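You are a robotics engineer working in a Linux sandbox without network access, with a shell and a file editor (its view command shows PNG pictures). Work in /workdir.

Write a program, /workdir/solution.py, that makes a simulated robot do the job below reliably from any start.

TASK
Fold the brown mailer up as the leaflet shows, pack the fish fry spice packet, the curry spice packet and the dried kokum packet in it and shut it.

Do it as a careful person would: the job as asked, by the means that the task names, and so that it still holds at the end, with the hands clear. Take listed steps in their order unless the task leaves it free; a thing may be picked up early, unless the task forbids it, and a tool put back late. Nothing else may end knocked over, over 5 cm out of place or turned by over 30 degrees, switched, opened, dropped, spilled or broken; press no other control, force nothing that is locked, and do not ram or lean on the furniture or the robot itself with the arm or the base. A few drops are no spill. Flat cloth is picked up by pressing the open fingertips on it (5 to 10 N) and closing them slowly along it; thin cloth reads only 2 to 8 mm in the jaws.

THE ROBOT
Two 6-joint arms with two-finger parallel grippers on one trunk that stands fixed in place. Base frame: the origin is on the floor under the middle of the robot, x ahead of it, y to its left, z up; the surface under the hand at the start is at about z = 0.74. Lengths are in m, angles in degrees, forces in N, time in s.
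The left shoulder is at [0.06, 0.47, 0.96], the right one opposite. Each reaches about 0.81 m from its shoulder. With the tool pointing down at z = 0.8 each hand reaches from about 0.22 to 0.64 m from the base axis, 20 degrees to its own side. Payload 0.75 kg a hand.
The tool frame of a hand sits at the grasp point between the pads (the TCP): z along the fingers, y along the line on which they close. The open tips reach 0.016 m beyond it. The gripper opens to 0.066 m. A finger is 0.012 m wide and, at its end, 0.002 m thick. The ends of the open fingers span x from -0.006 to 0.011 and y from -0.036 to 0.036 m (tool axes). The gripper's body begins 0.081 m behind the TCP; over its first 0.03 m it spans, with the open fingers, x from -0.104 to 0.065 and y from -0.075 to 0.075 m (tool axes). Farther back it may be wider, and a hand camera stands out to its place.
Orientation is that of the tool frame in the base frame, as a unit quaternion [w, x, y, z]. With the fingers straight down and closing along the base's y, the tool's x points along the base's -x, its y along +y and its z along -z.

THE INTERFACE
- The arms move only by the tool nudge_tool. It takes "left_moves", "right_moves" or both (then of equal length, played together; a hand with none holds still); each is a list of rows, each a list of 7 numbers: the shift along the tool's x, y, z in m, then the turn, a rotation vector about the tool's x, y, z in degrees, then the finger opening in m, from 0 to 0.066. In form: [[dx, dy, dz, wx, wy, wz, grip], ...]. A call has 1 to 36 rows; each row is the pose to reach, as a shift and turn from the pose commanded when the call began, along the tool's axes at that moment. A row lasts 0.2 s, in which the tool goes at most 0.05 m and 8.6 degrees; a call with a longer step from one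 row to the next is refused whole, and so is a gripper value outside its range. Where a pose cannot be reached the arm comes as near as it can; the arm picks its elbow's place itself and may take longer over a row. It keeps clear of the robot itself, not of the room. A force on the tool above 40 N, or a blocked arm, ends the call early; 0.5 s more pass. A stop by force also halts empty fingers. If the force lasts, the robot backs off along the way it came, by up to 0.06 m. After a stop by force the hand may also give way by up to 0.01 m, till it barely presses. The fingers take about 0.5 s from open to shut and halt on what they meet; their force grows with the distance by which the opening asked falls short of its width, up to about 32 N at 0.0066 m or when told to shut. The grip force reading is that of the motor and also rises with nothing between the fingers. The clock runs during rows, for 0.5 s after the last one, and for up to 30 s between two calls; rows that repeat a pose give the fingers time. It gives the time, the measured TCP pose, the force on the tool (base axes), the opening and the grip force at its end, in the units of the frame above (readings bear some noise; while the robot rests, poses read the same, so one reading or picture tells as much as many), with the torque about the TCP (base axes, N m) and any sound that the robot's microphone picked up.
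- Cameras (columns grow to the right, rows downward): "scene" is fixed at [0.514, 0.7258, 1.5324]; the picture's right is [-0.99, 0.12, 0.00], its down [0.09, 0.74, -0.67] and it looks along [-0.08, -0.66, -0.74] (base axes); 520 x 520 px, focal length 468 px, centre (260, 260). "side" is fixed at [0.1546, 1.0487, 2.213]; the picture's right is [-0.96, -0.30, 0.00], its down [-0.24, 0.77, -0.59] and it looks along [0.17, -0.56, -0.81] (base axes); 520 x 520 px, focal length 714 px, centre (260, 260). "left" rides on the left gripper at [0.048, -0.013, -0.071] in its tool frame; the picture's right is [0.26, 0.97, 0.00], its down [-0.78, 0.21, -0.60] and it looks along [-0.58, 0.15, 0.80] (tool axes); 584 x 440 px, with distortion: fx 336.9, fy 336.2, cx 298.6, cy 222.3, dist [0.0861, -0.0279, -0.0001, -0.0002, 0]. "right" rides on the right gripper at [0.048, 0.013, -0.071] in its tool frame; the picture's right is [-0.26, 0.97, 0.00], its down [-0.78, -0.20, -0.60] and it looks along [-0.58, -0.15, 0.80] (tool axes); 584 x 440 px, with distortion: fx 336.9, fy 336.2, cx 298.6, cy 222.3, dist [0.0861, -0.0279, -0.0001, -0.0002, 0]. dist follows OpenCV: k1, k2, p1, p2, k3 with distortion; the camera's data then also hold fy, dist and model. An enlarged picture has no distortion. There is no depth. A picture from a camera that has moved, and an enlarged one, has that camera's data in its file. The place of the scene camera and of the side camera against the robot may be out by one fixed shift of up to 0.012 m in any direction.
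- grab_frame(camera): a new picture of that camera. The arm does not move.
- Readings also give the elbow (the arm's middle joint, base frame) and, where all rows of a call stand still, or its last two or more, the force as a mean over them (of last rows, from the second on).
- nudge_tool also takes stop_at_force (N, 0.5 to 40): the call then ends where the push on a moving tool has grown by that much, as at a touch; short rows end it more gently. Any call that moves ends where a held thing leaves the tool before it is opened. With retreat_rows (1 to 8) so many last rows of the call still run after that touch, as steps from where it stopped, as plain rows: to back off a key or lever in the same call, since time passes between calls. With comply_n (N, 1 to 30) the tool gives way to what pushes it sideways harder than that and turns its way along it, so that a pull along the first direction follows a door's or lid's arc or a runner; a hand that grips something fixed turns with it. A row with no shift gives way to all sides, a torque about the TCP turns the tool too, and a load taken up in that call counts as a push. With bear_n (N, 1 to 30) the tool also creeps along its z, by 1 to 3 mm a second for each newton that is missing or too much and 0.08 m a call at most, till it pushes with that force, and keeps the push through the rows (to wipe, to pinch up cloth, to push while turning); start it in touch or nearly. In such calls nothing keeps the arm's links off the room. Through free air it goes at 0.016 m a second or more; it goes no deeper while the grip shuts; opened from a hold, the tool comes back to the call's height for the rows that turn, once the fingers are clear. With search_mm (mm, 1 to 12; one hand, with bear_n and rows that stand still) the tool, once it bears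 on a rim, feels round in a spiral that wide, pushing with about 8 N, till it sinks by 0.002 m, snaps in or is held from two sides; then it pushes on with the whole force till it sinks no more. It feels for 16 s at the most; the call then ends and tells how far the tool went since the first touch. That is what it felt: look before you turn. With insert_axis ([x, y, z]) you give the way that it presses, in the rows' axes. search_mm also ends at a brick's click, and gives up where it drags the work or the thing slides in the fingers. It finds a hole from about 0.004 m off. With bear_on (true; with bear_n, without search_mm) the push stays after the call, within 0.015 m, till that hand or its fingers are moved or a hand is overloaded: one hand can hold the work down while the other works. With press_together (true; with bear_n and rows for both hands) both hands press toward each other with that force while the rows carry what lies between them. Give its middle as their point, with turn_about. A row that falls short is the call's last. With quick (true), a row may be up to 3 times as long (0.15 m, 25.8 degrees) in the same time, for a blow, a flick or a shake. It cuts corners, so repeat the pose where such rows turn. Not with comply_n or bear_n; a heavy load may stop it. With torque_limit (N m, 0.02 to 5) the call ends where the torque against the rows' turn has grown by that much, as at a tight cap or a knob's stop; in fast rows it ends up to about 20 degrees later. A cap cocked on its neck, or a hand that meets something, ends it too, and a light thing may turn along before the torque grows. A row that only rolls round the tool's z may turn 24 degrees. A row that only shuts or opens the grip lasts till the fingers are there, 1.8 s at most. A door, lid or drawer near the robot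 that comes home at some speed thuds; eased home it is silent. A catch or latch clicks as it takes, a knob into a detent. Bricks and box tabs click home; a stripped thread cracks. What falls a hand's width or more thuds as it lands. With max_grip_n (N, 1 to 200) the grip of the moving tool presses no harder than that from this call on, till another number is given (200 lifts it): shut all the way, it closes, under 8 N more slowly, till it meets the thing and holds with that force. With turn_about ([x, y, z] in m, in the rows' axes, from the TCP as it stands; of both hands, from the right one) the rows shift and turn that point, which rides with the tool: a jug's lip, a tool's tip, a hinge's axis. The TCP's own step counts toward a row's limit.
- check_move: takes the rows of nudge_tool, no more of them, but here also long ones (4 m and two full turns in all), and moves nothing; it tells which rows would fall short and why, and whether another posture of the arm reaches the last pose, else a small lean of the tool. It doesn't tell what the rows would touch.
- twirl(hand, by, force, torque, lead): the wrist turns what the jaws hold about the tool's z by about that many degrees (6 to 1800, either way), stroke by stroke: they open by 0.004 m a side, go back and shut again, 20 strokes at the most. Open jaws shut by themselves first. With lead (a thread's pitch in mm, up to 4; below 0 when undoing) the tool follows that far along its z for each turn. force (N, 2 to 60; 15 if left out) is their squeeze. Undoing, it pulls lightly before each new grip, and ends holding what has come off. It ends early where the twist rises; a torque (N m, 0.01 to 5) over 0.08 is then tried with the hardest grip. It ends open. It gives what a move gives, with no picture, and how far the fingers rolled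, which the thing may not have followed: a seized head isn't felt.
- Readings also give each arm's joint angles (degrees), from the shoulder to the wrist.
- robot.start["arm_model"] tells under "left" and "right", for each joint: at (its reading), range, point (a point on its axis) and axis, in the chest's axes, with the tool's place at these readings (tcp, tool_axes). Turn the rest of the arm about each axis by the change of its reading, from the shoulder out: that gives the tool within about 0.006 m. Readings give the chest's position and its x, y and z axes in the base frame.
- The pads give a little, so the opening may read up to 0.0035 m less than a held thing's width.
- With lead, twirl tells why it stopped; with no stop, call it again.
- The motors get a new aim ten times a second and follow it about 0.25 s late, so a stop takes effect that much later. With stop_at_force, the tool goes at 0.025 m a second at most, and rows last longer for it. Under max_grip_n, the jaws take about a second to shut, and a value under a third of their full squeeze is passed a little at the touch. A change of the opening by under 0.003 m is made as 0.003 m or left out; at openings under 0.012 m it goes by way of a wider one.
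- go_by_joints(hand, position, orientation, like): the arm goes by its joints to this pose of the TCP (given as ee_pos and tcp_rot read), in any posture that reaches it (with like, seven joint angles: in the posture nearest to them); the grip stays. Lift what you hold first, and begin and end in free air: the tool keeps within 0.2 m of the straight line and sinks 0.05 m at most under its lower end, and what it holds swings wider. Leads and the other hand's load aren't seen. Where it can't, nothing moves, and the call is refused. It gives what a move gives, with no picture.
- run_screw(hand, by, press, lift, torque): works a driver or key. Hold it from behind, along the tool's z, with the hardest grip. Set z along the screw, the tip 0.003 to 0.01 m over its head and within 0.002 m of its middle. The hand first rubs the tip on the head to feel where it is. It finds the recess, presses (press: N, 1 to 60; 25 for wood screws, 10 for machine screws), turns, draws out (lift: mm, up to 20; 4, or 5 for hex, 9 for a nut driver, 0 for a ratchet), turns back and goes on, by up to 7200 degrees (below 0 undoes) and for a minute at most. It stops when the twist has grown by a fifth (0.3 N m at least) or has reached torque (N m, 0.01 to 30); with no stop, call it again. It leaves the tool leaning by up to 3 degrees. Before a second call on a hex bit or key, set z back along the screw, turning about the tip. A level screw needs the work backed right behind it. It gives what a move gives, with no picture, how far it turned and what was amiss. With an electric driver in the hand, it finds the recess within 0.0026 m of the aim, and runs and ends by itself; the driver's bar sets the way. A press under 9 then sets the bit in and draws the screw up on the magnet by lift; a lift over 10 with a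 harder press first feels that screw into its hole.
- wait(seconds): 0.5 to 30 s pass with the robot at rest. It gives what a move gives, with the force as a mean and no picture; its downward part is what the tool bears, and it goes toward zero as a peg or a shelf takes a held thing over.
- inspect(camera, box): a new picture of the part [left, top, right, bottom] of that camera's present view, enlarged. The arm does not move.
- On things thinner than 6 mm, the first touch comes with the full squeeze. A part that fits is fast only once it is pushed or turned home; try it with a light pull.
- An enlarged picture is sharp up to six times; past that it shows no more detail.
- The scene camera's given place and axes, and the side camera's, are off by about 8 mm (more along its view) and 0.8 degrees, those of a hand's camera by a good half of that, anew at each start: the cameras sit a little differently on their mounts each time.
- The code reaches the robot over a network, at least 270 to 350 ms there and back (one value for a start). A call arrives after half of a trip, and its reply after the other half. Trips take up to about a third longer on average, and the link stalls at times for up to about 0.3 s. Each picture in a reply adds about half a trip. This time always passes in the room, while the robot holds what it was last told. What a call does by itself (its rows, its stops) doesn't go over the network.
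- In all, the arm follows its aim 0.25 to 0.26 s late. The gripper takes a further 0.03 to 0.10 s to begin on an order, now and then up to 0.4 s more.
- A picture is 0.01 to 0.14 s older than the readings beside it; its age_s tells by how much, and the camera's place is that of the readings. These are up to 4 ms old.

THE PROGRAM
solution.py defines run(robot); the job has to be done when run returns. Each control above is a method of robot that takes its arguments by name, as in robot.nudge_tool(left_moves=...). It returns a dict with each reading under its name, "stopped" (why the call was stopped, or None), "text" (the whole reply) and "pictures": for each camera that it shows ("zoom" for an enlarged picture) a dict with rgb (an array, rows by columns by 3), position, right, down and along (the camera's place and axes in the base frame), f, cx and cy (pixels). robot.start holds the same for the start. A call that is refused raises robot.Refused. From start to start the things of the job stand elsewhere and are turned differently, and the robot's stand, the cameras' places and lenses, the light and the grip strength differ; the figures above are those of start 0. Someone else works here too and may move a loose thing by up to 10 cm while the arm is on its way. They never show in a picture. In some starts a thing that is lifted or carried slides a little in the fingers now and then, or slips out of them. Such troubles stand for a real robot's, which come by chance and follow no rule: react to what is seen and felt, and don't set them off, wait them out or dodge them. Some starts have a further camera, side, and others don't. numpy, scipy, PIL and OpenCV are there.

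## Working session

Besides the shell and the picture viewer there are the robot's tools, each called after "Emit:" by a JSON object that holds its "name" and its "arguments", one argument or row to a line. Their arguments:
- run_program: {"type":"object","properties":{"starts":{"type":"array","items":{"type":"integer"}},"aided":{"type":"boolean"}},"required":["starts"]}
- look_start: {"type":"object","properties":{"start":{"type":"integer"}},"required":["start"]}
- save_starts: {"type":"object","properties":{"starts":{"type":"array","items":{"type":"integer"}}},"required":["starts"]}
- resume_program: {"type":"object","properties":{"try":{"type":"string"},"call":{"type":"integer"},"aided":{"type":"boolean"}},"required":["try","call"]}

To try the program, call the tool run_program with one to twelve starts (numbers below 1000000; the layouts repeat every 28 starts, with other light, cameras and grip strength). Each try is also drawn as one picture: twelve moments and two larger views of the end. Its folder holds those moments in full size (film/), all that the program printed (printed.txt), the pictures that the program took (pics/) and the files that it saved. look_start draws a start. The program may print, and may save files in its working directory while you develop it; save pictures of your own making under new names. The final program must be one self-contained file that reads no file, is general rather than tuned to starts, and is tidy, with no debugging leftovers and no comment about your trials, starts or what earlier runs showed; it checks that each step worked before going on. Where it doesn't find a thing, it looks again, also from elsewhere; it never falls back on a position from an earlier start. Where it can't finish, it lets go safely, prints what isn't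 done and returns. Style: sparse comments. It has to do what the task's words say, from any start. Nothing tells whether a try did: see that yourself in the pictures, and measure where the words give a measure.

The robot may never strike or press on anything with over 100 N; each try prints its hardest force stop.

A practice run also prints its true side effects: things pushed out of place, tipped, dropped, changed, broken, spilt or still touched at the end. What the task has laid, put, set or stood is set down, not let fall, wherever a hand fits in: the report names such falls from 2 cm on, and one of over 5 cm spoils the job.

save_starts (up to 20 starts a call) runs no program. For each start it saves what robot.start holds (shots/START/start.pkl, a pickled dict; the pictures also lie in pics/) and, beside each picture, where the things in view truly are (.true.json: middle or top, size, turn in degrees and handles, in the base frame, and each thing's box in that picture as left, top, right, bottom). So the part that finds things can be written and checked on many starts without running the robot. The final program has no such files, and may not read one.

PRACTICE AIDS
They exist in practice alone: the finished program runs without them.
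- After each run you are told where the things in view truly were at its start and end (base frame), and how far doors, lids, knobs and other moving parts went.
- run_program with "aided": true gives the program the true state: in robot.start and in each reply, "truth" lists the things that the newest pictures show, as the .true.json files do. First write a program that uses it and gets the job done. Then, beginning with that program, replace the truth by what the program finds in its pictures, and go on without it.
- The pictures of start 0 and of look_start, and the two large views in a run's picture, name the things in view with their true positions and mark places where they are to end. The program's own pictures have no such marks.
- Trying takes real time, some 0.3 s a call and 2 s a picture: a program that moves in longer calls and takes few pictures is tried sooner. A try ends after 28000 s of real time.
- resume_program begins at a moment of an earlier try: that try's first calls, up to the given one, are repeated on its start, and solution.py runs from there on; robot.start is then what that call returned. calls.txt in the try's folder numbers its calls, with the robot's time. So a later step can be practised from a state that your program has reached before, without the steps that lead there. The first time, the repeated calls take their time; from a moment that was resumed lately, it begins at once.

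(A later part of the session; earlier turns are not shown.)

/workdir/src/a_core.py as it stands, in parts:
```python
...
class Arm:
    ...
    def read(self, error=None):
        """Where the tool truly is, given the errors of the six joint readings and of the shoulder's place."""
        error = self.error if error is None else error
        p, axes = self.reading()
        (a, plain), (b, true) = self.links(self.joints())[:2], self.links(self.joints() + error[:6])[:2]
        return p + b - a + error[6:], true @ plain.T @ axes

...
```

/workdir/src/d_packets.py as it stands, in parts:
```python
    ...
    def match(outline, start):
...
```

```bash
cd /workdir; cat src/z_dev.py; cat src/c_sight.py | sed -n 1,140p
```

```text
import pickle, sys, traceback, base64
np.set_printoptions(precision=4,suppress=True,linewidth=200)
LOG=open('log.txt','w'); NOTE=open('notes.txt','w'); SHOTS=[]; CALLS=[]; T={}; SEEN=[]; BEFORE=[]; CHECK={}
SHORT={'front wall':'front','back wall':'back','lid':'lid','tuck flap':'tuck'}
for _s in('left','right'): SHORT.update({f'{_s} {a}':_s[0]+b for a,b in(('front ear','fe'),('back ear','be'),('outer wall','out'),('wall top','top'),('inner wall','in'),('lid wing','wing'))})
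KNOWN={'stopped','text','clock','chest position','chest axes','pictures','truth','stops so far'}
VARIANT=0
def say(*a): print(*a,file=LOG,flush=True)
def note(*a): say('##',*a); print(*a,file=NOTE,flush=True)
def absorb(r):
    if r.get('truth'): SEEN[:]=[]
    for t in r.get('truth') or []:
        n=t['name'].replace('brown mailer ',''); n=SHORT.get(n,n); T[n]=t; SEEN.append(n)
def tangles(): return ' '.join('%s=%.0f'%(n,T[n]['now']) for n in sorted(SEEN) if abs(T[n].get('now',0))>1.5)
def tframe():
    m=T['brown mailer']; return np.array([*m['centre'][:2],TABLE]),(m['yaw']+90+90)%180-90
def tbox(): return '%.0f %.0f %.0f %.0f/%.0f'%(*(np.array(T['brown mailer']['centre'])-[0,0,.7415])*1e3,tframe()[1],T['brown mailer'].get('tilt',0)) if 'brown mailer' in SEEN else ''
def tfind(k): return next((t for n,t in T.items() if n.startswith(k) and n in SEEN),None)
def terr(k,x):
    t=tfind(k); return '?' if t is None else '%.0f %.0f %.0f %.0f'%(*(x[:3]-t['centre'])*1e3,(x[3]-t['yaw']+90)%180-90)
def tpack(k):
    t=tfind(k)
    if t is None or 'brown mailer' not in T: return ''
    c,y=tframe(); return 'in box %s yaw %.0f tilt %.0f'%((rot_z(-y)@(t['centre']-c)*1e3).round(),(t['yaw']-y)%180,t['tilt'])
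class Spy:
    def __init__(s,robot): s.r=robot; s.start=robot.start; s.Refused=robot.Refused; s.last=robot.start; absorb(robot.start)
    def __getattr__(s,name):
        def call(**k):
            r=getattr(s.r,name)(**k); absorb(r); d={a:b for a,b in r.items() if a not in('pictures','text')}; d['call']=(name,k); CALLS.append(d)
            if 'left_ee_pos' in r: s.last=d
            for p in r.get('pictures',{}).values(): SHOTS.append(dict(cam=k.get('camera'),box=k.get('box'),pic=p,r={a:b for a,b in s.last.items() if a!='pictures'},n=len(CALLS),T={n:T[n] for n in SEEN}))
            return r
        return call
def _log(s,arms):
    r=s.state
    for a in arms: say(len(CALLS),'%.0fs'%r['clock'],a.name[0],(a.read()[0]*1e3).round().astype(int),((a.read()[0]-a.aim[0])*1e3).round().astype(int),'F',a.force().round().astype(int),'w%.1f'%(a.width()*1e3),r['stopped'] or '',*[f'{k}: {v}' for k,v in r.items() if k not in KNOWN and not k.startswith(('left','right'))],'|',tbox(),tangles())
    for k,v in r.items():
        if 'out of reach' in k: note(len(CALLS),'REACH',k[:5],v[:150])
Rig.log=_log
def _mark(s,tag,cam=None):
    if cam: s.rig.robot.grab_frame(camera=cam)
    note(len(CALLS),tag,'|',tbox(),tangles())
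Job.mark=_mark
def _report(s,arm):
    d=(s.pose-[*tframe()[0][:2],tframe()[1]])*[1e3,1e3,1] if 'brown mailer' in SEEN else s.pose*[1e3,1e3,1]; sd=np.sqrt(np.diag(s.cov))[33:]
    A=[f"{n}={a:.0f}"+(f"({T[n]['now']:.0f})" if n in SEEN else '')+('?'*int(e>3)) for (n,a),e in zip(s.angles.items(),sd) if abs(a)>2.5 or n in SEEN and abs(T[n]['now'])>2.5]
    note(len(CALLS),'look',arm.name[0],'/'.join(map(str,s.scores)),'%.0f %.0f %.1f'%tuple(d),*A)
Scene.report=_report
def zoom(job,cam='side',size=.22):
    P=job.pics; cam=cam if cam in P else 'scene'; c=P[cam]; d=job.place([0,0,.06])-c['position']; z=d@c['along']; u=c['f']*(d@c['right'])/z+c['cx']; v=c['f']*(d@c['down'])/z+c['cy']; w=min(250,c['f']*size/z)
    u=np.clip(u,w,520-w); v=np.clip(v,w,520-w); job.rig.robot.inspect(camera=cam,box=[int(u-w),int(v-w),int(u+w),int(v+w)])
def _plain(o): return {k:v for k,v in vars(o).items() if k not in('rig','scene','left','right','picture','mounted','robot','latest')}
def checkpoint(j,name):
    st={k:v for k,v in j.rig.state.items() if k not in('pictures','text','truth','arm_model')}
    CHECK[name]=pickle.dumps(dict(n=len(CALLS),job=_plain(j),scene=_plain(j.scene),left=_plain(j.left),right=_plain(j.right),state=st,mounted=[a.name for a in j.scene.mounted]))
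    pickle.dump(CHECK,open('check.pkl','wb')); note(len(CALLS),'%.0fs'%st['clock'],'>>',name)
WANT=dict(back_wall=dict(back=62),front_wall=dict(front=55),left_ears=dict(lfe=75,lbe=75),left_side=dict(lout=75),left_latch=dict(ltop=70,back=85),
          right_ears=dict(rfe=75,rbe=75),right_flap=dict(rout=8),right_side=dict(rout=75),right_latch=dict(rtop=70),fold_tuck=dict(tuck=50),left_wing=dict(lwing=85),right_wing=dict(rwing=85),shut=dict(lid=85,tuck=80))
def run(robot):
    try:
        spy=Spy(robot); skip=None; troubles=0
        if RESUME:
            c=pickle.loads(base64.b64decode(RESUME[1])); spy.start=spy.last=c['state']; j=Job(spy); skip=RESUME[0]; CALLS.extend([None]*c['n'])
            for o,k in((j,'job'),(j.scene,'scene'),(j.left,'left'),(j.right,'right')): vars(o).update(c[k])
            j.scene.mounted={getattr(j,h) for h in c['mounted']}
        else: j=Job(spy); j.pics={k:{a:b for a,b in p.items() if a!='rgb'} for k,p in robot.start['pictures'].items()}
        for task,steps in Job.TASKS.items():
            again=''
            while True:
                try:
                    if again and task!='find the mailer': checkpoint(j,'trouble'+again); j.take_stock()
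                    for f in steps:
                        if skip and f.__name__!=skip: continue
                        skip=None
                        checkpoint(j,f.__name__+again)
                        if f.__name__==STOP: return
                        f(j)
                        bad=[(n,T[n]['now']) for n,lo in WANT.get(f.__name__,{}).items() if n in SEEN and T[n]['now']<lo]
                        if bad: note('BAD',bad); zoom(j)
                        if j.rig.state['clock']>1500: raise Exception('too long')
                    break
                except Trouble as e:
                    note('TROUBLE',str(e)[:200],[(f.name,f.lineno) for f in traceback.extract_tb(e.__traceback__)][1:]); print('TROUBLE',e); zoom(j)
                    troubles+=1; again=str(troubles)
                    if troubles>TRIES: raise
        j.withdraw(); checkpoint(j,'end'); j.rig.robot.grab_frame(camera='scene'); note('END',tbox(),tangles())
    except Exception as e:
        note('FAILED',repr(e)[:200],[(f.name,f.lineno) for f in traceback.extract_tb(e.__traceback__)][1:]); print('FAILED',repr(e)[:100])
    finally: pickle.dump(SHOTS,open('shots.pkl','wb')); pickle.dump(CALLS,open('log.pkl','wb')); pickle.dump(BEFORE,open('before.pkl','wb'))


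# ---------------------------------------------------------------- fitting shapes to pictures

class Picture:
    """A camera picture as brightness and warmth of colour, with the dark robot masked out."""

    def __init__(self, shot):
        self.rgb = shot['rgb']
        self.place = np.array(shot['position'], float)
        self.axes = np.column_stack([shot['right'], shot['down'], shot['along']])
        self.focal = np.array([shot['f'], shot.get('fy', shot['f'])])
        self.centre = np.array([shot['cx'], shot['cy']]) - 0.5
        self.bend = shot.get('dist', (0, 0))[:2]
        self.logs = np.log(cv2.GaussianBlur(self.rgb.astype(np.float32), (0, 0), 0.7) + 4)
        self.light = self.logs.mean(2)
        self.warm = self.logs[..., 0] - self.logs[..., 2]
        tint = np.maximum(0, cv2.GaussianBlur(self.warm, (0, 0), 2) - np.percentile(self.warm, 20) - 0.05)
        dark = (self.light + 3 * tint < np.percentile(self.light, 75) - 0.9).astype(np.uint8)
        dark = cv2.morphologyEx(dark, cv2.MORPH_OPEN, np.ones((7, 7)))
        self.free = 1 - cv2.dilate(dark, np.ones((9, 9))).astype(np.float32)

    def pixels(self, points):
        """Where points given in the camera's axes appear."""
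        flat = points[..., :2] / np.maximum(points[..., 2:], 1e-3)
        square = np.minimum((flat ** 2).sum(-1, keepdims=True), 1.5)
        return flat * (1 + self.bend[0] * square + self.bend[1] * square ** 2) * self.focal + self.centre

    def hide(self, points):
        """Mask out a solid whose corners are given in the camera's axes."""
        hull = cv2.convexHull(self.pixels(points).round().astype(np.int32))
        cv2.fillConvexPoly(self.free, hull, 0)
        cv2.polylines(self.free, [hull], True, 0, 7)

    def sample(self, layer, pixels):
        flat = pixels.reshape(len(pixels), -1, 2).astype(np.float32)
        values = cv2.remap(layer, flat[..., 0], flat[..., 1], cv2.INTER_LINEAR)
        return values.reshape(pixels.shape[:-1] + layer.shape[2:])

    def across(self, ends, normals, offsets, *layers):
        """Mean profiles of the layers across line pieces."""
        line = ends[:, :1] + (ends[:, 1:] - ends[:, :1]) * np.linspace(0, 1, 9)[:, None]
        grid = line[:, :, None] + (offsets[..., None] * normals[:, None])[:, None]
        return [self.sample(layer, grid).mean(1) for layer in layers]


def drop(profiles, width):
    """Height of a downward step at each place of the profiles."""
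    return -2.5 * width * gaussian_filter1d(profiles, width, axis=1, order=1)


def dip(profiles, width):
    return 2.8 * width ** 2 * gaussian_filter1d(profiles, width, axis=1, order=2)


def peaks(scores, offsets, count=5):
    """Offsets and heights of each profile's highest peaks."""
    before, here, after = scores[:, :-2], scores[:, 1:-1], scores[:, 2:]
    heights = np.where((here > before) & (here >= after) & (before > 0) & (after > 0), here, 0)
    places = offsets[:, 1:-1] + (offsets[:, 1:2] - offsets[:, :1]) * (before - after) / np.minimum(
        2 * (before - 2 * here + after), -1e-6)
    best = np.argsort(-heights, 1)[:, :count]
    return np.take_along_axis(places, best, 1), np.take_along_axis(heights, best, 1)


def associate(slopes, places, odds, noise, mean, cov, beam=60, missed=-0.7):
    """Kalman filter over the pieces that follows the likeliest choices among their peaks."""
    means, covs, scores = mean[None], cov[None], np.zeros(1)
    for i in np.argsort(-odds.max(1) ** 2 / (odds.sum(1) + 1)):
        gains = covs @ slopes[i]
        spread = (gains @ slopes[i] + noise[i] ** 2)[:, None]
        errors = places[i] - (means @ slopes[i])[:, None]
        options = np.log(odds[i] + 1e-9) - errors ** 2 / (2 * spread) - np.log(2 * np.pi * spread) / 2
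        options = np.column_stack([options, np.full(len(means), missed)])
        settled = spread < 4 * noise[i] ** 2
        options[settled & (options < options.max(1, keepdims=True))] = -np.inf
        options += scores[:, None]
        best = np.argsort(-options.ravel())[:beam]
        parent, choice = np.divmod(best[options.ravel()[best] > options.max() - 25], options.shape[1])
        step = gains[parent] / spread[parent] * (choice < odds.shape[1])[:, None]
        means = means[parent] + step * errors[parent, choice % odds.shape[1]][:, None]
        covs = covs[parent] - step[:, :, None] * gains[parent][:, None]
        scores = options[parent, choice]
    return means[0], covs[0], scores[0]


def fit(picture, shape, mean, cov, limit=60, rounds=3):
    """Improve an estimate so that the shape's lines lie on those of the picture.

    shape(x) picks line pieces and returns a function that gives their ends in the camera's axes,
    a point on the inner side of each, and a function that rates profiles across them.
    """
    x, result = mean, (mean, cov, 0.0)
    for turn in range(rounds):
        ends_at, inner, rate = shape(x)
        points = ends_at(x)
        ends = picture.pixels(points)
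        middle, run = ends.mean(1), ends[:, 1] - ends[:, 0]
        length = np.linalg.norm(run, axis=1)
        normals = run[:, ::-1] * [1, -1] / (length[:, None] + 1e-9)
        normals *= np.where(((picture.pixels(inner) - middle) * normals).sum(1) > 0, -1, 1)[:, None]
        slopes = np.column_stack([((picture.pixels(ends_at(x + 1e-5 * e)).mean(1) - middle) * normals).sum(1) / 1e-5
                                  for e in np.eye(len(x))])
        doubt = np.sqrt(((slopes @ cov) * slopes).sum(1))
        reach = np.clip(3 * doubt, 5, limit) if turn < rounds - 1 else np.full(len(doubt), 5)
        spacing = np.clip(0.0008 * picture.focal[0] / np.maximum(points[:, :, 2].mean(1), 0.02), 1, 2.5)
        offsets = spacing[:, None] * np.arange(-reach.max() - 6, reach.max() + 7)
        scores, worth, noise = rate(ends, normals, offsets)
        scores = scores * (np.abs(offsets) < (reach + 3 * spacing)[:, None])
        places, heights = peaks(scores, offsets)
        odds = worth[:, None] * np.minimum(heights, 1.3) ** 2 * np.minimum(length / 15, 1)[:, None]
        use = (points[:, :, 2].min(1) > 0.03) & (length > 4) & (odds.max(1) > 0.5)
        if not use.any():
            break
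        step, after, score = associate(slopes[use], places[use], odds[use], (noise * spacing)[use], mean - x, cov)
        picture.shown = ends, normals, use, places, odds, slopes @ step  #dev
        x = x + step
        result = x, after, score
    return result


def cut_lines():
    """Short pieces of the blank's edges and creases: panel, both ends, outward direction, is a crease."""
    pieces = []
    for index, (name, (_, _, _, outline)) in enumerate(PANELS.items()):
        corners = np.array(outline)
        hinges = [(np.array(point), np.array(axis)) for other, (parent, point, axis, _) in PANELS.items()
                  if parent and name in (other, parent)]
        for a, b in zip(corners, np.roll(corners, -1, 0)):
            length = np.linalg.norm(b - a)
            way = (b - a) / length
            out = way[::-1] * [1, -1]
            out *= np.sign(out @ (a - corners.mean(0)))
            crease = [i for i, (point, axis) in enumerate(hinges)
                      if abs(axis @ out) < 1e-6 and abs((a - point) @ out) < 1e-3]
            if length < 0.018 or crease and (name == 'base' or crease[0] > 0):
                continue
            cuts = np.linspace(0.003, length - 0.003, max(1, round(length / 0.024)) + 1)
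            pieces += [(index, [a + way * s, a + way * t], out, bool(crease)) for s, t in zip(cuts, cuts[1:])]
    base = list(PANELS).index('base')
```

```bash
cd /workdir; grep -nE '^(25[3-9]|26[0-4]) ' runs/093_start127/log.txt | cut -c1-330; sed -n 255,266p runs/093_start127/calls.txt | cut -c1-200; ls runs/093_start127/film
```

```text
371:253 510s r [ 338 -263  831] [-2 -1  0] F [ 0  1 -2] w55.3  | 331 109 0 2/0 lbe=90 lfe=90 lin=85 lout=90 ltop=95 lwing=-3 rfe=90 rout=90 rtop=94 rwing=-10
373:255 514s r [329 133 886] [-3  3  0] F [-4 -6  0] w55.3  | 331 109 0 2/0 back=90 front=90 lbe=90 lfe=90 lid=-32 lin=85 lout=90 ltop=95 lwing=-3 rtop=94
374:256 516s r [329 132 824] [-2  2  1] F [0 2 1] w55.3  | 331 109 0 2/0 back=90 front=90 lbe=90 lfe=90 lid=-32 lin=85 lout=90 ltop=95 lwing=-3 rin=86 rtop=94
375:257 518s r [330 128 819] [-1 -3 -5] F [-2 -5  0] w55.3  | 331 109 0 2/0 back=90 front=90 lbe=90 lfe=90 lid=-32 lin=85 lout=90 ltop=95 rin=86 rout=90 rtop=94
376:258 520s r [331 130 796] [-1  0  3] F [1 0 2] w55.3  | 331 109 0 2/0 back=90 front=90 lbe=90 lfe=90 lid=-32 lin=85 lout=90 ltop=95 rin=86 rout=90 rtop=94
378:259 522s r [329 129 791] [-2 -2 -2] F [ 0 -2  4] w60.0  | 330 109 -1 2/0 back=87 front=87 lbe=89 lfe=89 lid=-34 lin=86 lout=90 ltop=94 rin=87 rout=90 rtop=93
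379:260 524s r [329 130 886] [-2 -1  0] F [ 0 -1 -3] w60.1  | 330 110 94 2/0 back=87 front=87 lbe=89 lfe=89 lid=-34 lin=86 lout=90 ltop=94 rin=87 rout=90 rtop=93
380:261 525s r [303  11 922] [ 1 -2 -4] F [ 4  6 -1] w63.9  | 297 -25 139 -8/21 back=85 front=85 lbe=89 lfe=89 lid=-33 lin=86 lout=90 ltop=94 rin=87 rout=90 rtop=93
382:263 528s r [ 236  -89 1035] [-1 -1 -5] F [ 2  3 -2] w63.9  | 219 -117 250 -28/16 back=85 front=85 lbe=89 lfe=89 lid=-33 lin=86 lout=90 ltop=94 rin=87 rout=90 rtop=93
255 514.3 s nudge_tool
256 516.0 s nudge_tool
257 517.7 s nudge_tool
258 519.8 s nudge_tool
259 521.8 s nudge_tool
260 523.7 s nudge_tool
261 525.3 s nudge_tool
262 525.6 s grab_frame
263 527.8 s nudge_tool
264 528.1 s grab_frame
265 531.4 s nudge_tool
266 531.8 s grab_frame
00_0s.png
01_26s.png
02_61s.png
03_85s.png
04_116s.png
05_148s.png
06_211s.png
07_265s.png
08_327s.png
09_407s.png
10_560s.png
11_630s.png
```

View /workdir/runs/093_start127/film.png

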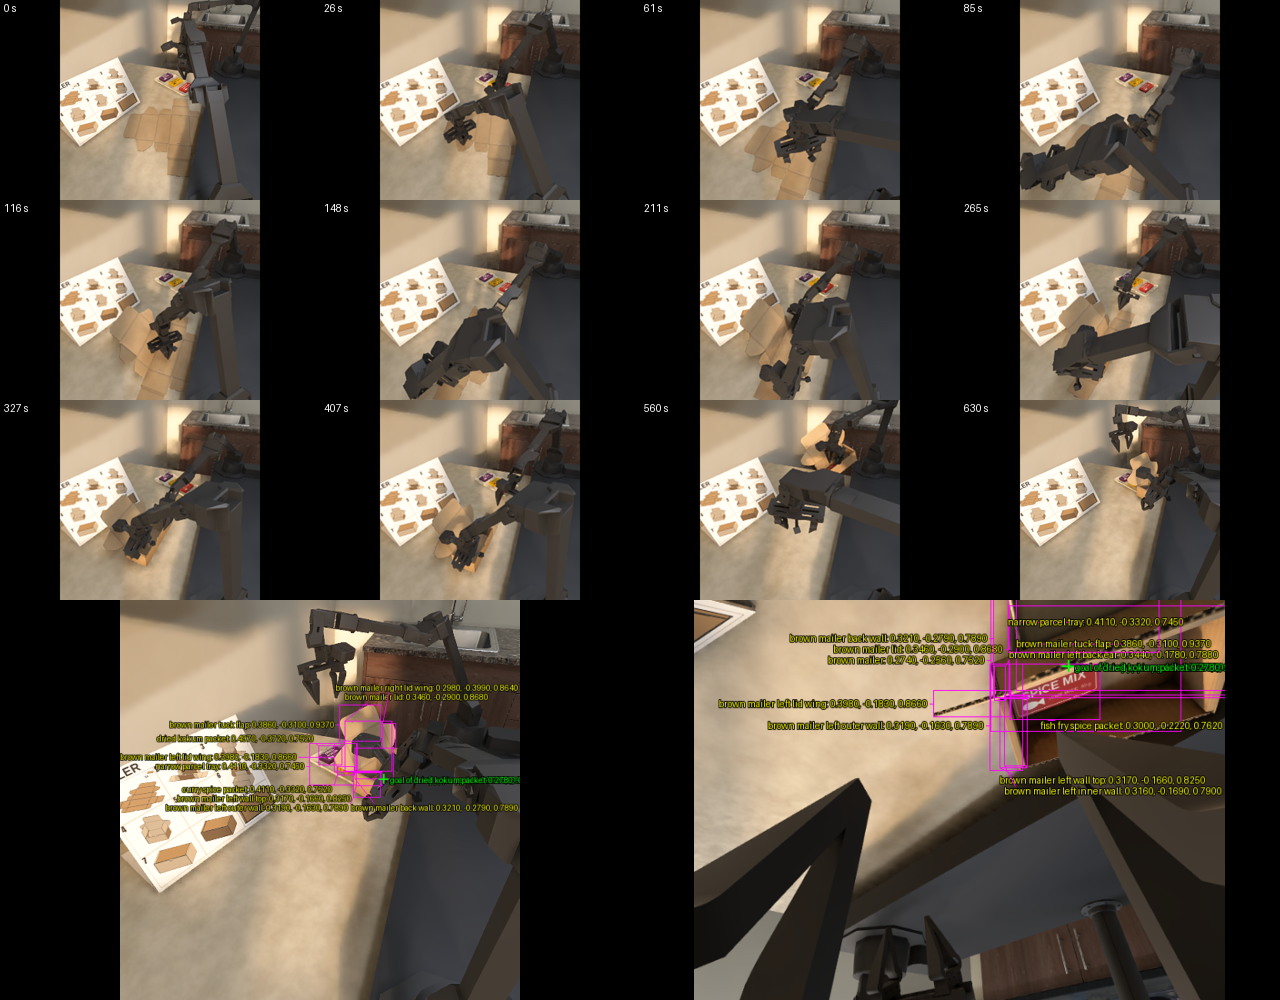

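```bash
cd /workdir; cat > tools/lays.py <<'E'
import sys,glob,re
for pre in sys.argv[1:]:
  for d in sorted(glob.glob(f'/workdir/runs/{pre}*')):
    try: L=open(d+'/log.txt').read().split('\n')
    except: continue
    out=[]
    for i,l in enumerate(L):
        if re.match(r'## \d+ laid',l):
            def f(s):
                m=re.match(r'\d+ \d+s r \[\s*(-?\d+)\s+(-?\d+)\s+(-?\d+)\] \[(.*?)\] F \[(.*?)\] w([\d.]+)',s)
                if not m: return '?'
                t=s.split('|')[-1]; g=lambda k:(re.search(r'\b'+k+r'=(-?\d+)',t) or [0,'-'])[1]
                return 'z%s w%s b%s f%s h%s'%(m[3],m[6],g('back'),g('front'),(t.split()+['']*3)[2])
            out.append(' > '.join(f(L[k]) for k in (i-1,i+1,i+2)))
    print(d[-12:],' || '.join(out[:2]))
E
python3 tools/lays.py 093 091
```

```text
093_start125 
093_start126 z795 w55.2 b90 f90 h0 > z791 w61.2 b88 f89 h-1 > z887 w61.4 b89 f89 h-1 || z794 w55.2 b89 f89 h-1 > z792 w61.2 b89 f89 h-1 > z888 w61.4 b89 f89 h-1
093_start127 z796 w55.3 b90 f90 h0 > z791 w60.0 b87 f87 h-1 > z886 w60.1 b87 f87 h94
093_start128 z794 w55.2 b90 f90 h0 > z793 w60.0 b88 f89 h0 > z890 w60.3 b89 f89 h-1 || z797 w55.2 b89 f89 h-1 > z793 w61.2 b89 f89 h-1 > z889 w61.4 b89 f89 h-1
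093_start129 z794 w55.3 b89 f89 h0 > z794 w61.4 b89 f89 h-1 > z888 w61.4 b89 f89 h-1 || z797 w55.3 b89 f89 h-1 > z793 w60.5 b89 f89 h-1 > z888 w60.8 b89 f89 h-1
093_start130 z793 w55.4 b90 f90 h0 > z791 w61.0 b88 f89 h-1 > z889 w61.6 b89 f89 h-1 || z795 w55.4 b89 f89 h-1 > z795 w59.4 b89 f89 h-1 > z889 w59.4 b89 f89 h-1
093_start131 z794 w55.3 b90 f90 h0 > z790 w60.7 b88 f88 h-1 > z887 w61.7 b89 f89 h-1 || z795 w55.3 b89 f89 h-1 > z795 w61.2 b89 f89 h-1 > z888 w61.3 b89 f89 h-1
093_start132 z795 w55.4 b90 f90 h-1 > z794 w61.2 b89 f89 h-1 > z887 w61.2 b89 f89 h-1 || z797 w55.4 b89 f89 h-1 > z794 w61.2 b89 f89 h-1 > z888 w61.2 b89 f89 h-1
093_start133 z795 w55.4 b90 f90 h-1 > z791 w61.2 b88 f89 h0 > z888 w61.9 b89 f89 h-1 || z797 w55.2 b89 f89 h-1 > z792 w61.2 b89 f89 h-1 > z887 w61.7 b89 f89 h-1
093_start134 z795 w55.2 b90 f90 h0 > z793 w61.2 b89 f89 h-1 > z886 w61.2 b89 f89 h-1 || z797 w55.2 b89 f89 h-1 > z793 w61.2 b89 f89 h-1 > z887 w61.2 b89 f89 h-1
093_start135 z793 w55.4 b89 f90 h-1 > z791 w60.1 b88 f89 h-1 > z886 w61.1 b89 f89 h-1 || z795 w55.4 b89 f89 h-1 > z794 w61.1 b89 f89 h-1 > z887 w61.4 b89 f89 h-1
093_start136 z796 w55.2 b90 f90 h0 > z792 w60.3 b89 f89 h-1 > z888 w60.3 b89 f89 h-1 || z794 w55.4 b89 f89 h-1 > z793 w61.2 b89 f89 h-1 > z887 w61.4 b89 f89 h-1
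091_start107 z792 w55.3 b90 f89 h-1 > z792 w60.9 b88 f89 h-1 > z889 w61.2 b89 f89 h-1 || z795 w55.3 b89 f89 h-1 > z792 w59.2 b89 f89 h-1 > z887 w59.2 b89 f89 h-1
091_start108 z795 w55.4 b90 f90 h-1 > z793 w62.0 b89 f89 h-1 > z888 w60.8 b89 f89 h-1 || z796 w55.4 b89 f89 h-1 > z795 w61.2 b89 f89 h-1 > z887 w61.2 b89 f89 h-1
091_start114 z795 w55.5 b89 f89 h-1 > z793 w61.6 b88 f89 h0 > z886 w61.6 b89 f89 h-1 || z794 w55.5 b89 f89 h-1 > z792 w60.4 b88 f88 h-1 > z887 w61.2 b89 f89 h-1
091_start119 z793 w55.4 b90 f90 h-1 > z792 w61.4 b88 f89 h0 > z889 w62.1 b89 f89 h-1 || z797 w55.3 b89 f89 h-1 > z795 w61.4 b89 f89 h-1 > z887 w61.4 b89 f89 h-1
091_start120 z794 w55.2 b89 f89 h-1 > z794 w61.2 b89 f89 h0 > z889 w61.6 b89 f89 h-1 || z796 w55.4 b89 f89 h-1 > z794 w61.4 b89 f89 h-1 > z888 w61.4 b89 f89 h-1
091_start121 z794 w55.4 b90 f89 h-1 > z790 w60.8 b88 f89 h-1 > z887 w61.6 b89 f89 h-1 || z795 w55.4 b89 f89 h-1 > z793 w61.3 b89 f89 h-1 > z888 w61.3 b89 f89 h-1
091_start122 z794 w55.4 b90 f89 h-1 > z791 w59.6 b89 f89 h-1 > z888 w59.9 b89 f89 h-1 || z796 w55.2 b89 f89 h-1 > z795 w61.0 b89 f89 h-1 > z888 w61.3 b89 f89 h-1
091_start123 z793 w55.4 b90 f90 h-1 > z792 w61.1 b89 f89 h0 > z887 w61.4 b89 f89 h-1 || z797 w55.0 b89 f89 h-1 > z794 w61.1 b89 f89 h-1 > z888 w61.1 b89 f89 h-1
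091_start124 z793 w55.4 b89 f90 h0 > z792 w61.0 b88 f89 h0 > z888 w62.1 b89 f89 h-1 || z797 w55.4 b89 f89 h-1 > z795 w61.0 b89 f89 h-1 > z888 w61.3 b89 f89 h-1
/091_start23 z792 w55.4 b89 f89 h-1 > z792 w61.1 b88 f89 h-1 > z888 w61.4 b89 f89 h-1 || z795 w55.4 b89 f89 h-1 > z793 w61.1 b89 f89 h-1 > z888 w61.4 b89 f89 h-1
/091_start25 z794 w55.4 b90 f90 h0 > z793 w60.1 b89 f89 h-1 > z887 w60.1 b89 f89 h-1 || z795 w55.4 b89 f89 h-1 > z792 w61.1 b89 f89 h-1 > z888 w61.4 b89 f89 h-1
s/091_start8 z796 w55.3 b90 f90 h-1 > z790 w61.2 b88 f88 h-1 > z887 w61.9 b89 f89 h-1 || z795 w55.3 b89 f89 h-1 > z795 w61.2 b89 f89 h-1 > z887 w61.2 b89 f89 h-1
```

```bash
cd /workdir; cut -c1-230 runs/093_start125/notes.txt | head -120
```

```text
0 0s >> find
fingers 47
3 look l -3/m194 -6 -5 -2.3
5 look l 112 -4 -5 -0.8
7 look l 96 -3 -5 -0.7
fingers 38
10 look r 154/m143 -2 1 -0.6
12 look r 131/m113 -2 1 -0.2
12 20s >> back_wall
jump left True [ 1.  0. -8.]
20 look l 135 -1 4 0.3
jump right True [-4. -3. 10.]
26 look l 123/m107 -1 2 0.1
hold off [ 3. -3.  4.]
31 pried -7.8/1.5 1.8/2.6 39.2/48.5 | 301 240 0 -1/0 lwing=12
34 look l 48/47/48/m35/m32/m34 -1 2 -0.0 lwing=14(12)
39 pried -8.3/1.4 3.0/2.2 39.4/49.9 | 303 241 3 -2/2 lwing=64 rbe=2 rout=2
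42 look l 83/91/91/m67/m75/m74 -2 1 0.4 lwing=33(30)
47 look l 89 -2 1 0.0 lwing=33(30)
hold off [ 3. -3.  2.]
50 pinched 2.1 | 302 238 -1 -2/0 lwing=44
52 farthest w 2.2 | 299 239 -1 -1/0 back=91 lwing=11
58 look l 106/114/118 -2 4 -0.3 back=42(42) lwing=8?
jump left True [ 3. -2.  0.]
66 look l 118/m107 -2 2 0.1 back=40 lwing=6(22)? rwing=3(1)
jump right True [2. 1. 6.]
71 look l 122 -1 1 0.3 back=40(39) lwing=6? rwing=3(1)
hold off [-3. -1.  4.]
74 pinched 2.1 | 384 230 -1 -2/0 back=39 lwing=22
76 farthest w 2.2 | 377 233 -1 2/0 back=140 lbe=-9 lid=-46 lwing=-15 rbe=-9 rwing=-15
82 look l 52/116/124 -2 1 -0.1 back=74(74) lid=-22(-23) tuck=-4 lwing=8(-2)?
82 168s >> front_wall
87 look l 147 -1 2 0.8 back=75(74) lid=-23(-23) tuck=-3? lwing=18?
hold off [-1. -6.  5.]
92 pried -8.7/0.5 -0.6/0.3 29.0/41.8 | 380 228 -1 0/0 back=74 lfe=69
95 look l 114/119/116 -2 2 -0.1 back=75(74) lid=-23(-23)? tuck=-3? lfe=38(33) lwing=18?
98 pinched 2.1 | 380 228 -1 0/0 back=74 lfe=50
99 farthest w 7.5 | 386 228 2 -3/1 back=74 front=39 lfe=45 rout=2
104 look l 72/105 -3 3 0.1 front=18(17) back=74(74) lid=-24(-23) tuck=-3? lfe=34(33) lbe=-3 lwing=18? rbe=6(-0)
108 look l 117 -3 3 0.1 front=18(17) back=74(74) lid=-23(-23) tuck=-3? lfe=34(33) lbe=-4 lwing=18? rbe=8(-0)?
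hold off [ 1. -8.  5.]
113 front held | 410 225 4 -10/3 back=74 front=112 lfe=27 lid=-23 rfe=-2 rout=3
117 look l -86/-72/-44/-64/m35/m118/m112/m80 -4 3 0.6 front=63(64) back=73(73) lid=-23(-23) tuck=-3? lfe=11(25)? lbe=3 rbe=9(-0)?
jump left True [ 2. -2. -0.]
127 look l 125/m118 -4 2 0.1 front=64 back=71 lid=-22 tuck=-3 lfe=12(25) lwing=8(-2)?
jump right True [-2. -4.  7.]
132 look l 132 -4 2 0.1 front=64(64) back=71(72) lid=-22(-23) tuck=-3 lfe=11(25) lwing=14(-2)?
hold off [-3.  0.  5.]
137 front held | 411 228 -1 -14/0 back=72 front=135 lid=-23 rfe=-18
141 look l -36/-40/2/14/m44/m51/m117/m122 -3 2 0.1 front=77(80) back=73(71) lid=-25(-23) tuck=-3? lfe=13(11) rfe=-6(-6) rbe=3(-0)
jump left True [ 2.  2. -1.]
151 look l 125/m113 -3 1 0.6 front=77 back=72 lid=-23 tuck=-4 lfe=11(11) lwing=4(-2)? rfe=-6(-6)?
152 316s >> hold_front
154 look l 185 -4 2 0.3 front=78 back=70 lid=-22 tuck=-3 lfe=14(11) lwing=4? rfe=-3(-6)
jump right True [-3.  1.  3.]
158 front pinched 2.5 | 399 231 0 -7/0 back=69 front=89 lfe=11 rfe=-6
160 look l 149/m135 -4 2 0.8 front=89(88) back=70(69) lid=-23 lfe=12(11) lwing=4? rfe=-8(-6)
160 328s >> left_ears
163 flap pinched 3.8 | 401 228 0 -8/0 back=69 front=89 lfe=172 rfe=-6
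164 flap free | 401 228 0 -8/0 back=69 front=89 lfe=94 rfe=-6
166 look l 124 -3 2 0.8 front=88(89) back=71(69) lid=-25 lfe=95(94) lwing=4? rfe=-11(-6)
169 flap pinched 3.6 | 401 227 0 -8/0 back=89 front=89 lbe=172 lfe=94 lwing=-14 rfe=-6
170 flap free | 401 227 0 -8/0 front=89 lbe=94 lfe=94 lwing=-4 rfe=-6
172 look l 134 -3 2 0.5 front=89(89) back=77(76) lid=-24 tuck=-4? lfe=96(94) lbe=94(94) lwing=5(-4)? rfe=-10(-6) rbe=3(-0)
172 355s >> left_side
174 look l 58/43/46/43/95/160/163 -2 1 0.3 front=88(89) back=77(76) lid=-24(-24) tuck=-10? lfe=96(94) lbe=94 ltop=3? lwing=-7 rfe=-10(-6)? rbe=3(-0)
177 pinched 2.1 | 401 227 0 -8/0 back=76 front=89 lbe=94 lid=-22 lwing=-7 rfe=-6
178 farthest w 2.1 | 400 227 0 -8/1 back=93 front=90 lbe=94 lfe=94 lid=-20 lwing=-7 rfe=-6
183 look l 158 -2 1 0.8 front=88(89) back=77(76) lid=-22(-22) tuck=-14? lfe=95(94) lbe=93 ltop=3? rfe=-10(-6)? rbe=3(-0)
188 pried -8.1/1.2 0.8/1.6 18.2/50.3 | 400 227 -1 -8/0 back=76 front=90 lbe=94 lfe=94 lin=26 ltop=15 rfe=-6
191 look l 63/67/67 0 -3 1.1 front=89(90) back=77(76) lid=-21(-22) tuck=-14? lfe=95(94) lbe=94 lin=11(7)? lwing=-3 rfe=-10(-6)? rbe=3(-0)?
194 rolled | 401 226 -1 -8/0 back=76 front=90 lbe=90 lfe=94 lin=128 lout=90 ltop=27 lwing=4 rfe=-6
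194 402s >> left_latch
196 pinched up [-21.2 109.4  12.9] low [-21.2 101.1  12.9] F [2. 1. 0.] click 0 | 400 227 0 -8/0 back=76 front=90 lbe=90 lfe=90 lin=122 lout=90 ltop=57 rfe=-6
198 pushed up [-21.7 120.6  19.1] low [-21.8  99.7  19.1] F [ 1. -6. -4.] click 0 | 399 227 0 -7/0 back=76 front=89 lbe=90 lfe=90 lin=123 lout=90 ltop=55 rfe=-6
199 dragged up [-20.6 122.1  11.3] low [-20.6 101.   11.3] F [-1. -4.  4.] click 0 | 399 227 -1 -7/0 back=76 front=89 lbe=90 lfe=90 lin=122 lout=90 ltop=57 rfe=-6
201 hover up [ 30.7 105.   89.7] low [-10.8  92.6  67.8] F [-3. -6.  3.] click 0 | 399 228 -1 -7/0 back=76 front=89 lbe=89 lfe=90 lid=-22 lin=112 lout=89 ltop=36 lwing=4 rfe=-6
202 landed up [ 30.8 105.5  80.3] low [-10.7  93.2  58.5] F [-2. -6.  7.] click 0 | 399 228 -1 -7/0 back=76 front=89 lbe=90 lfe=90 lid=-22 lin=123 lout=90 ltop=44 lwing=4 rfe=-6
203 closed up [ 32.8 102.8  79.3] low [-9.3 94.2 57.2] F [-1. -7.  4.] click 0 | 399 228 -1 -7/0 back=76 front=89 lbe=90 lfe=90 lid=-22 lin=122 lout=90 ltop=49 lwing=4 rfe=-6
204 pressed up [ 33.  102.9  78.3] low [-10.4  94.3  54.9] F [-5. -8. 29.] click 0 | 399 228 -1 -7/0 back=76 front=88 lbe=90 lfe=90 lid=-22 lin=117 lout=90 ltop=55 lwing=4 rfe=-6
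205 closed up [ 32.3 101.2  78.7] low [-9.7 96.  56.5] F [ 2. -9. -0.] click 0 | 398 229 -1 -6/0 back=76 front=88 lbe=90 lfe=90 lid=-22 lin=120 lout=90 ltop=56 lwing=4 rfe=-6
206 pressed up [ 31.7 101.5  76.5] low [-12.   96.   53.2] F [ -3. -10.  25.] click 0 | 397 230 -1 -5/0 back=76 front=88 lbe=90 lfe=90 lid=-22 lin=118 lout=90 ltop=56 lwing=4 rfe=-6
210 pinched up [-17.5 111.7  13. ] low [-17.3 103.2  13. ] F [ 4.  2. -2.] click 0 | 397 230 0 -5/0 back=76 front=89 lbe=90 lfe=90 lin=122 lout=90 ltop=58 lwing=4 rfe=-6
212 pushed up [-20.  124.   19.4] low [-20.1 102.4  19.4] F [ 1. -5. -5.] click 0 | 396 230 0 -5/0 back=77 front=89 lbe=90 lfe=90 lin=122 lout=90 ltop=56 lwing=4 rfe=-6
213 dragged up [-19.4 124.9  11.1] low [-19.4 103.3  11.1] F [ 1. -5.  4.] click 0 | 396 230 -1 -5/0 back=77 front=89 lbe=90 lfe=90 lin=121 lout=90 ltop=59 lwing=4 rfe=-6
215 hover up [ 31.5 106.7  90.5] low [-11.3  93.6  67.7] F [-1. -6.  2.] click 0 | 396 231 -1 -5/0 back=77 front=89 lbe=89 lfe=90 lid=-22 lin=109 lout=88 ltop=35 lwing=4 rfe=-6
216 landed up [ 31.2 108.3  80.4] low [-11.5  95.7  58. ] F [-1. -6.  4.] click 0 | 396 231 -1 -5/0 back=77 front=88 lbe=90 lfe=90 lid=-22 lin=123 lout=90 ltop=46 lwing=4 rfe=-6
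217 closed up [ 32.4 104.9  78.9] low [-8.8 96.8 57.1] F [ 1. -7.  3.] click 0 | 396 231 -1 -5/0 back=77 front=88 lbe=90 lfe=90 lid=-22 lin=122 lout=90 ltop=52 lwing=4 rfe=-6
218 pressed up [ 32.6 105.4  77.8] low [-10.1  96.9  55. ] F [ -2. -10.  25.] click 0 | 396 231 -1 -5/0 back=77 front=88 lbe=90 lfe=90 lid=-22 lin=117 lout=90 ltop=57 lwing=4 rfe=-6
219 closed up [ 29.7 104.9  78. ] low [-11.6  99.8  56.5] F [ 1. -9. -2.] click 0 | 394 233 0 -3/0 back=77 front=88 lbe=90 lfe=90 lid=-22 lin=120 lout=90 ltop=58 lwing=4 rfe=-6
220 pressed up [ 29.5 105.2  75.7] low [-13.1  99.5  53. ] F [-5. -8. 28.] click 0 | 394 233 -1 -3/0 back=77 front=88 lbe=90 lfe=90 lid=-22 lin=118 lout=90 ltop=59 lwing=4 rfe=-6
224 pinched up [-16.3 113.1  13.8] low [-16.  104.6  13.8] F [ 3.  2. -0.] click 0 | 394 231 0 -4/0 back=77 front=89 lbe=90 lfe=90 lin=121 lout=90 ltop=58 lwing=4 rfe=-6
226 pushed up [-20.  124.4  19.4] low [-20.1 103.7  19.3] F [ 1. -6. -4.] click 0 | 393 232 0 -4/0 back=77 front=89 lbe=90 lfe=90 lin=122 lout=90 ltop=57 lwing=4 rfe=-6
227 dragged up [-20.7 125.3  10.9] low [-20.6 104.4  10.9] F [ 1. -5.  4.] click 0 | 393 232 -1 -3/0 back=77 front=89 lbe=90 lfe=90 lin=120 lout=90 ltop=59 lwing=4 rfe=-6
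229 hover up [ 32.2 107.6  91. ] low [-10.8  94.6  68.2] F [-0. -6.  3.] click 0 | 393 232 -1 -3/0 back=77 front=89 lbe=89 lfe=90 lid=-22 lin=105 lout=88 ltop=37 lwing=4 rfe=-6
230 landed up [ 31.3 109.6  79.3] low [-11.4  97.1  56.8] F [ 0. -5.  2.] click 0 | 393 232 -1 -3/0 back=77 front=89 lbe=90 lfe=90 lid=-22 lin=123 lout=90 ltop=47 lwing=4 rfe=-6
231 closed up [ 30.8 106.8  77. ] low [-10.5  98.8  55.5] F [ 1. -8.  2.] click 0 | 392 233 -1 -3/0 back=77 front=89 lbe=90 lfe=90 lid=-22 lin=122 lout=90 ltop=54 lwing=4 rfe=-6
232 pressed up [ 29.  108.6  71.3] low [-13.7 100.   49.3] F [-0. -9. 18.] click 0 | 391 234 -1 -2/0 back=77 front=88 lbe=90 lfe=90 lid=-22 lin=120 lout=90 ltop=56 lwing=4 rfe=-6
233 closed up [ 29.8 109.3  76.2] low [-11.7 104.1  54.9] F [ 1. -7. -2.] click 0 | 387 237 0 0/0 back=78 front=88 lbe=90 lfe=90 lid=-22 lin=121 lout=90 ltop=58 lwing=4 rfe=-6
234 pressed up [ 21.  112.5  56.2] low [-20.9 106.4  36.3] F [  0. -10.   3.] click 0 | 384 239 0 2/0 back=78 front=88 lbe=90 lfe=90 lid=-22 lin=120 lout=90 ltop=59 lwing=4 rfe=-6
TROUBLE the left side wall does not latch [('left_latch', 1322), ('latch', 1294)]
237 498s >> trouble1
245 look l 31/53/77/61/55/60/60/m81/m97/m97/m94/m74/m83/m83 -8 2 1.4 front=85(80) back=72(74) lid=-20(-22) tuck=-5(-0) lfe=93(90)? lbe=93(86)? lout=48(51) ltop=49(34)? lin=54(72)? lwing=-2(4) rfe=-10?
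245 513s >> back_wall1
245 513s >> front_wall1
246 513s >> hold_front1
248 look l 125 -5 2 0.6 front=82(80) back=74(74) lid=-21(-22) tuck=-4(-0) lfe=94(90)? lbe=93(86)? lout=51(51) ltop=42(34)? lin=54(72)? lwing=-2(4)? rfe=-8
251 front pinched 2.6 | 391 234 0 -2/0 back=72 front=89 lfe=90 lin=72 lout=51 ltop=33 rfe=-6
253 look l 125/m96 -4 3 -0.1 front=88(89) back=73(72) lid=-23 tuck=-3 lfe=94(90)? lbe=92? lout=52(51) ltop=40(33)? lin=65(72)? rfe=-6(-6)
253 526s >> left_ears1
253 526s >> left_side1
255 look l 76/79/138/119/130/150/153 -3 2 -0.1 front=87(89) back=73(72) lid=-23(-22) lfe=97(90)? lbe=88? lout=50 ltop=39(33)? lin=67? rfe=-6(-6)?
258 pinched 2.0 | 391 234 0 -2/0 front=89 lbe=86 lid=-22 lin=72 lout=51 ltop=33 rfe=-6
259 farthest w 2.0 | 391 234 1 -2/1 back=92 front=90 lbe=88 lin=72 lout=51 ltop=33 rfe=-6
264 look l 142/m117 -3 2 0.0 front=88(89) back=78(77) lid=-21(-20) tuck=-6? lfe=99(90)? lbe=88? lout=50 ltop=41(33)? lin=65? rfe=-6(-6)?
266 rolled | 391 233 0 -2/0 back=77 front=89 lbe=89 lfe=90 lin=113 lout=90 ltop=48 lwing=4 rfe=-6
266 555s >> left_latch1
268 pinched up [-20.5 105.2  12.7] low [-20.4  96.9  12.6] F [ 2. -2. -0.] click 0 | 390 234 0 -2/0 back=77 front=89 lbe=90 lfe=90 lin=122 lout=90 ltop=58 rfe=-6
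270 pushed up [-20.9 117.   18.8] low [-21.   95.9  18.8] F [ 2. -6. -5.] click 0 | 390 234 0 -2/0 back=77 front=89 lbe=90 lfe=90 lin=122 lout=90 ltop=57 lwing=4 rfe=-6
271 dragged up [-19.7 117.7  12.9] low [-19.8  96.6  12.9] F [ 1. -6.  4.] click 0 | 390 234 0 -2/0 back=77 front=89 lbe=90 lfe=90 lin=121 lout=90 ltop=59 rfe=-6
```

```bash
cd /workdir; cat tools/backs.py; python3 tools/backs.py 093 | cut -c1-250
```

```text
import sys,glob,re
for pre in sys.argv[1:]:
  for d in sorted(glob.glob('/workdir/runs/'+pre+'*')):
    t=open(d+'/notes.txt').read()
    def g(pat,txt=t,k='back'):
        return [ (re.search(k+r'=(-?\d+)',l) or [0,'?'])[1] for l in txt.splitlines() if re.search(pat,l)]
    a=t.split('>> right_ears')[0]
    far=[l for l in a.splitlines() if 'farthest' in l and re.search(r'back=1\d\d',l)]
    if not far or 'rolled' not in a: continue
    print(d[-11:],'far',re.search(r'back=(\d+)',far[-1])[1],far[-1].split('|')[1].split('back')[0],'front',g('front held',a),'pinched',g('front pinched',a)[:1],g('front pinched',a)[:1] and [l for l in a.splitlines() if 'front pinched' in l][0].split('|')[1][:15],'ear',g('flap free',a)[-1:],'roll',g('rolled',a)[:1],'press',g('pressed up',a)[:6])
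93_start125 far 140  377 233 -1 2/0  front ['74', '72'] pinched ['69']  399 231 0 -7/0 ear ['?'] roll ['76'] press ['76', '76', '77', '77', '77', '78']
93_start126 far 151  378 241 -1 0/0  front ['77'] pinched ['76']  388 234 0 -6/0 ear ['83'] roll ['83'] press ['83', '87']
93_start127 far 151  388 234 -1 0/0  front ['78'] pinched ['76']  400 226 -1 -6/ ear ['83'] roll ['83'] press ['88']
93_start128 far 150  390 239 -1 -1/0  front ['78'] pinched ['76']  403 233 0 -6/0 ear ['83'] roll ['82'] press ['82', '82']
93_start129 far 151  391 236 -1 0/0  front ['77'] pinched ['75']  396 231 0 -4/0 ear ['83'] roll ['83'] press ['83', '87']
93_start130 far 151  394 239 -1 -4/0  front ['78'] pinched ['76']  398 232 0 -8/0 ear ['83'] roll ['83'] press ['83', '87']
93_start131 far 150  380 234 -1 1/0  front ['79'] pinched ['77']  396 230 0 -5/0 ear ['83'] roll ['82'] press ['82']
93_start132 far 151  395 232 -1 -6/0  front ['79'] pinched ['77']  403 226 0 -10/ ear ['83'] roll ['83'] press ['83', '86']
93_start133 far 151  381 239 -1 1/0  front ['79'] pinched ['77']  388 234 0 -4/1 ear ['83'] roll ['83'] press ['88']
93_start134 far 151  376 235 -1 1/0  front ['78'] pinched ['77']  385 229 0 -4/0 ear ['84'] roll ['83'] press ['88']
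93_start135 far 151  390 240 -1 -3/0  front ['78'] pinched ['78']  401 237 0 -10/ ear ['83'] roll ['81'] press ['82']
93_start136 far 150  390 238 -1 -2/0  front ['78'] pinched ['77']  398 229 0 -8/0 ear ['83'] roll ['81'] press ['81']
```

```bash
cd /workdir; grep -E '^(6[7-9]|7[0-9]|80) ' runs/093_start125/log.txt | cut -c1-220; grep -n LEAN runs/093_start125/log.txt | head; for s in 127 133 134; do n=$(grep -E 'farthest.*back=1[0-9][0-9]' runs/093_start$s/notes.txt | head -1 | cut -d' ' -f1); echo $s $n; for k in $((n-2)) $((n-1)) $n $((n+1)); do grep -E "^$k " runs/093_start$s/log.txt | cut -c1-200; done; done
```

```text
67 132s r [350 166 852] [2 1 6] F [-2 -6  1] w0.0  | 385 231 0 -2/0 back=39
68 133s r [349 169 853] [1 3 6] F [0 0 2] w0.0  | 385 231 0 -2/0 back=39
69 134s r [346 167 768] [-2  1  0] F [-2 -7  2] w0.0  | 385 231 0 -2/0 back=39
70 136s r [346 164 760] [-2 -2  1] F [ 3  7 19] w0.0  | 384 231 -1 -2/0 back=39
72 139s l [533 408 878] [2 3 0] F [-3 -1  2] w35.7  | 384 230 -1 -2/0 back=39 lwing=22
73 141s l [531 359 837] [ 0 -1 -1] F [ 5  0 -3] w35.7  | 384 230 -1 -2/0 back=39 lwing=22
74 142s l [531 359 838] [ 0 -1 -1] F [3 0 0] w2.1  | 384 230 -1 -2/0 back=39 lwing=22
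75 151s l [374 364 838] [ 4  0 15] F [-1  4 21] w2.3  | 377 233 -1 2/0 back=139 lbe=-8 lid=-46 lwing=-16 rbe=-8 rwing=-14
76 158s l [374 364 837] [ 4  0 14] F [ 0  3 20] w2.2  | 377 233 -1 2/0 back=140 lbe=-9 lid=-46 lwing=-15 rbe=-9 rwing=-15
77 160s l [484 363 853] [-5 -1 -5] F [-5 -2 -4] w2.2  | 381 232 4 0/3 back=71 front=2 lid=-24 lwing=-7 rfe=2 rout=2
78 162s l [484 361 852] [-5 -3 -5] F [1 1 0] w36.1  | 382 231 -1 -1/0 back=76 lid=-23 lwing=-2
79 164s l [492 436 888] [1 2 1] F [ 0  0 -2] w36.1  | 382 231 -1 -1/0 back=76 lid=-23 lwing=-2
80 166s r [342 163 802] [-3  0  2] F [ 2  7 -2] w0.0  | 380 228 -1 0/0 back=74 lid=-23 lwing=-2
60:LEAN right 0.5 51.0 [0.3  0.19 0.75]
127 77
75 140s l [539 359 839] [-1 -2  1] F [3 0 0] w2.0  | 393 231 -1 -3/0 back=40 lwing=22
76 148s l [385 367 846] [ 6  1 23] F [-3  4 24] w2.9  | 388 234 -1 0/0 back=146 lbe=-23 lid=-57 lwing=-18 rbe=-23 rwing=-17
77 155s l [380 367 840] [ 1  0 17] F [-3  4 24] w2.7  | 388 234 -1 0/0 back=151 lbe=-44 lid=-61 lwing=-19 rbe=-38 rwing=-22
78 158s l [496 369 855] [-2  4 -2] F [-4  0 -1] w2.0  | 390 233 0 -1/0 back=79 lbe=-22 lid=-29 lwing=-6 rbe=-19
133 68
66 121s l [537 358 839] [-1 -1  1] F [3 1 0] w1.9  | 387 236 -1 -3/0 back=40 lwing=22
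67 129s l [382 368 844] [ 5  2 21] F [-5  6 25] w2.9  | 381 239 -1 1/0 back=147 lbe=-24 lid=-58 lwing=-18 rbe=-24 rwing=-18
68 136s l [379 367 839] [ 1  2 16] F [-4  6 26] w2.6  | 381 239 -1 1/0 back=151 lbe=-44 lid=-61 lwing=-19 rbe=-38 rwing=-22
69 139s l [494 368 855] [-2  5 -3] F [-3  0 -2] w1.9  | 383 238 0 -1/0 back=78 lbe=-23 lid=-29 lwing=-6 rbe=-19
134 71
69 122s l [535 360 838] [-1  0  1] F [3 0 0] w2.0  | 381 233 -1 -2/0 back=40 lwing=22
70 130s l [381 367 845] [ 6  3 22] F [-4  6 26] w2.8  | 376 235 -1 1/0 back=147 lbe=-26 lid=-59 lwing=-17 rbe=-26 rwing=-20
71 137s l [378 366 841] [ 3  2 17] F [-4  6 27] w2.8  | 376 235 -1 1/0 back=151 lbe=-45 lid=-61 lwing=-18 rbe=-38 rwing=-24
72 140s l [492 369 855] [-1  5 -2] F [-5  2 -2] w2.0  | 378 234 0 0/0 back=79 lbe=-23 lid=-30 lwing=-5 rbe=-19
```

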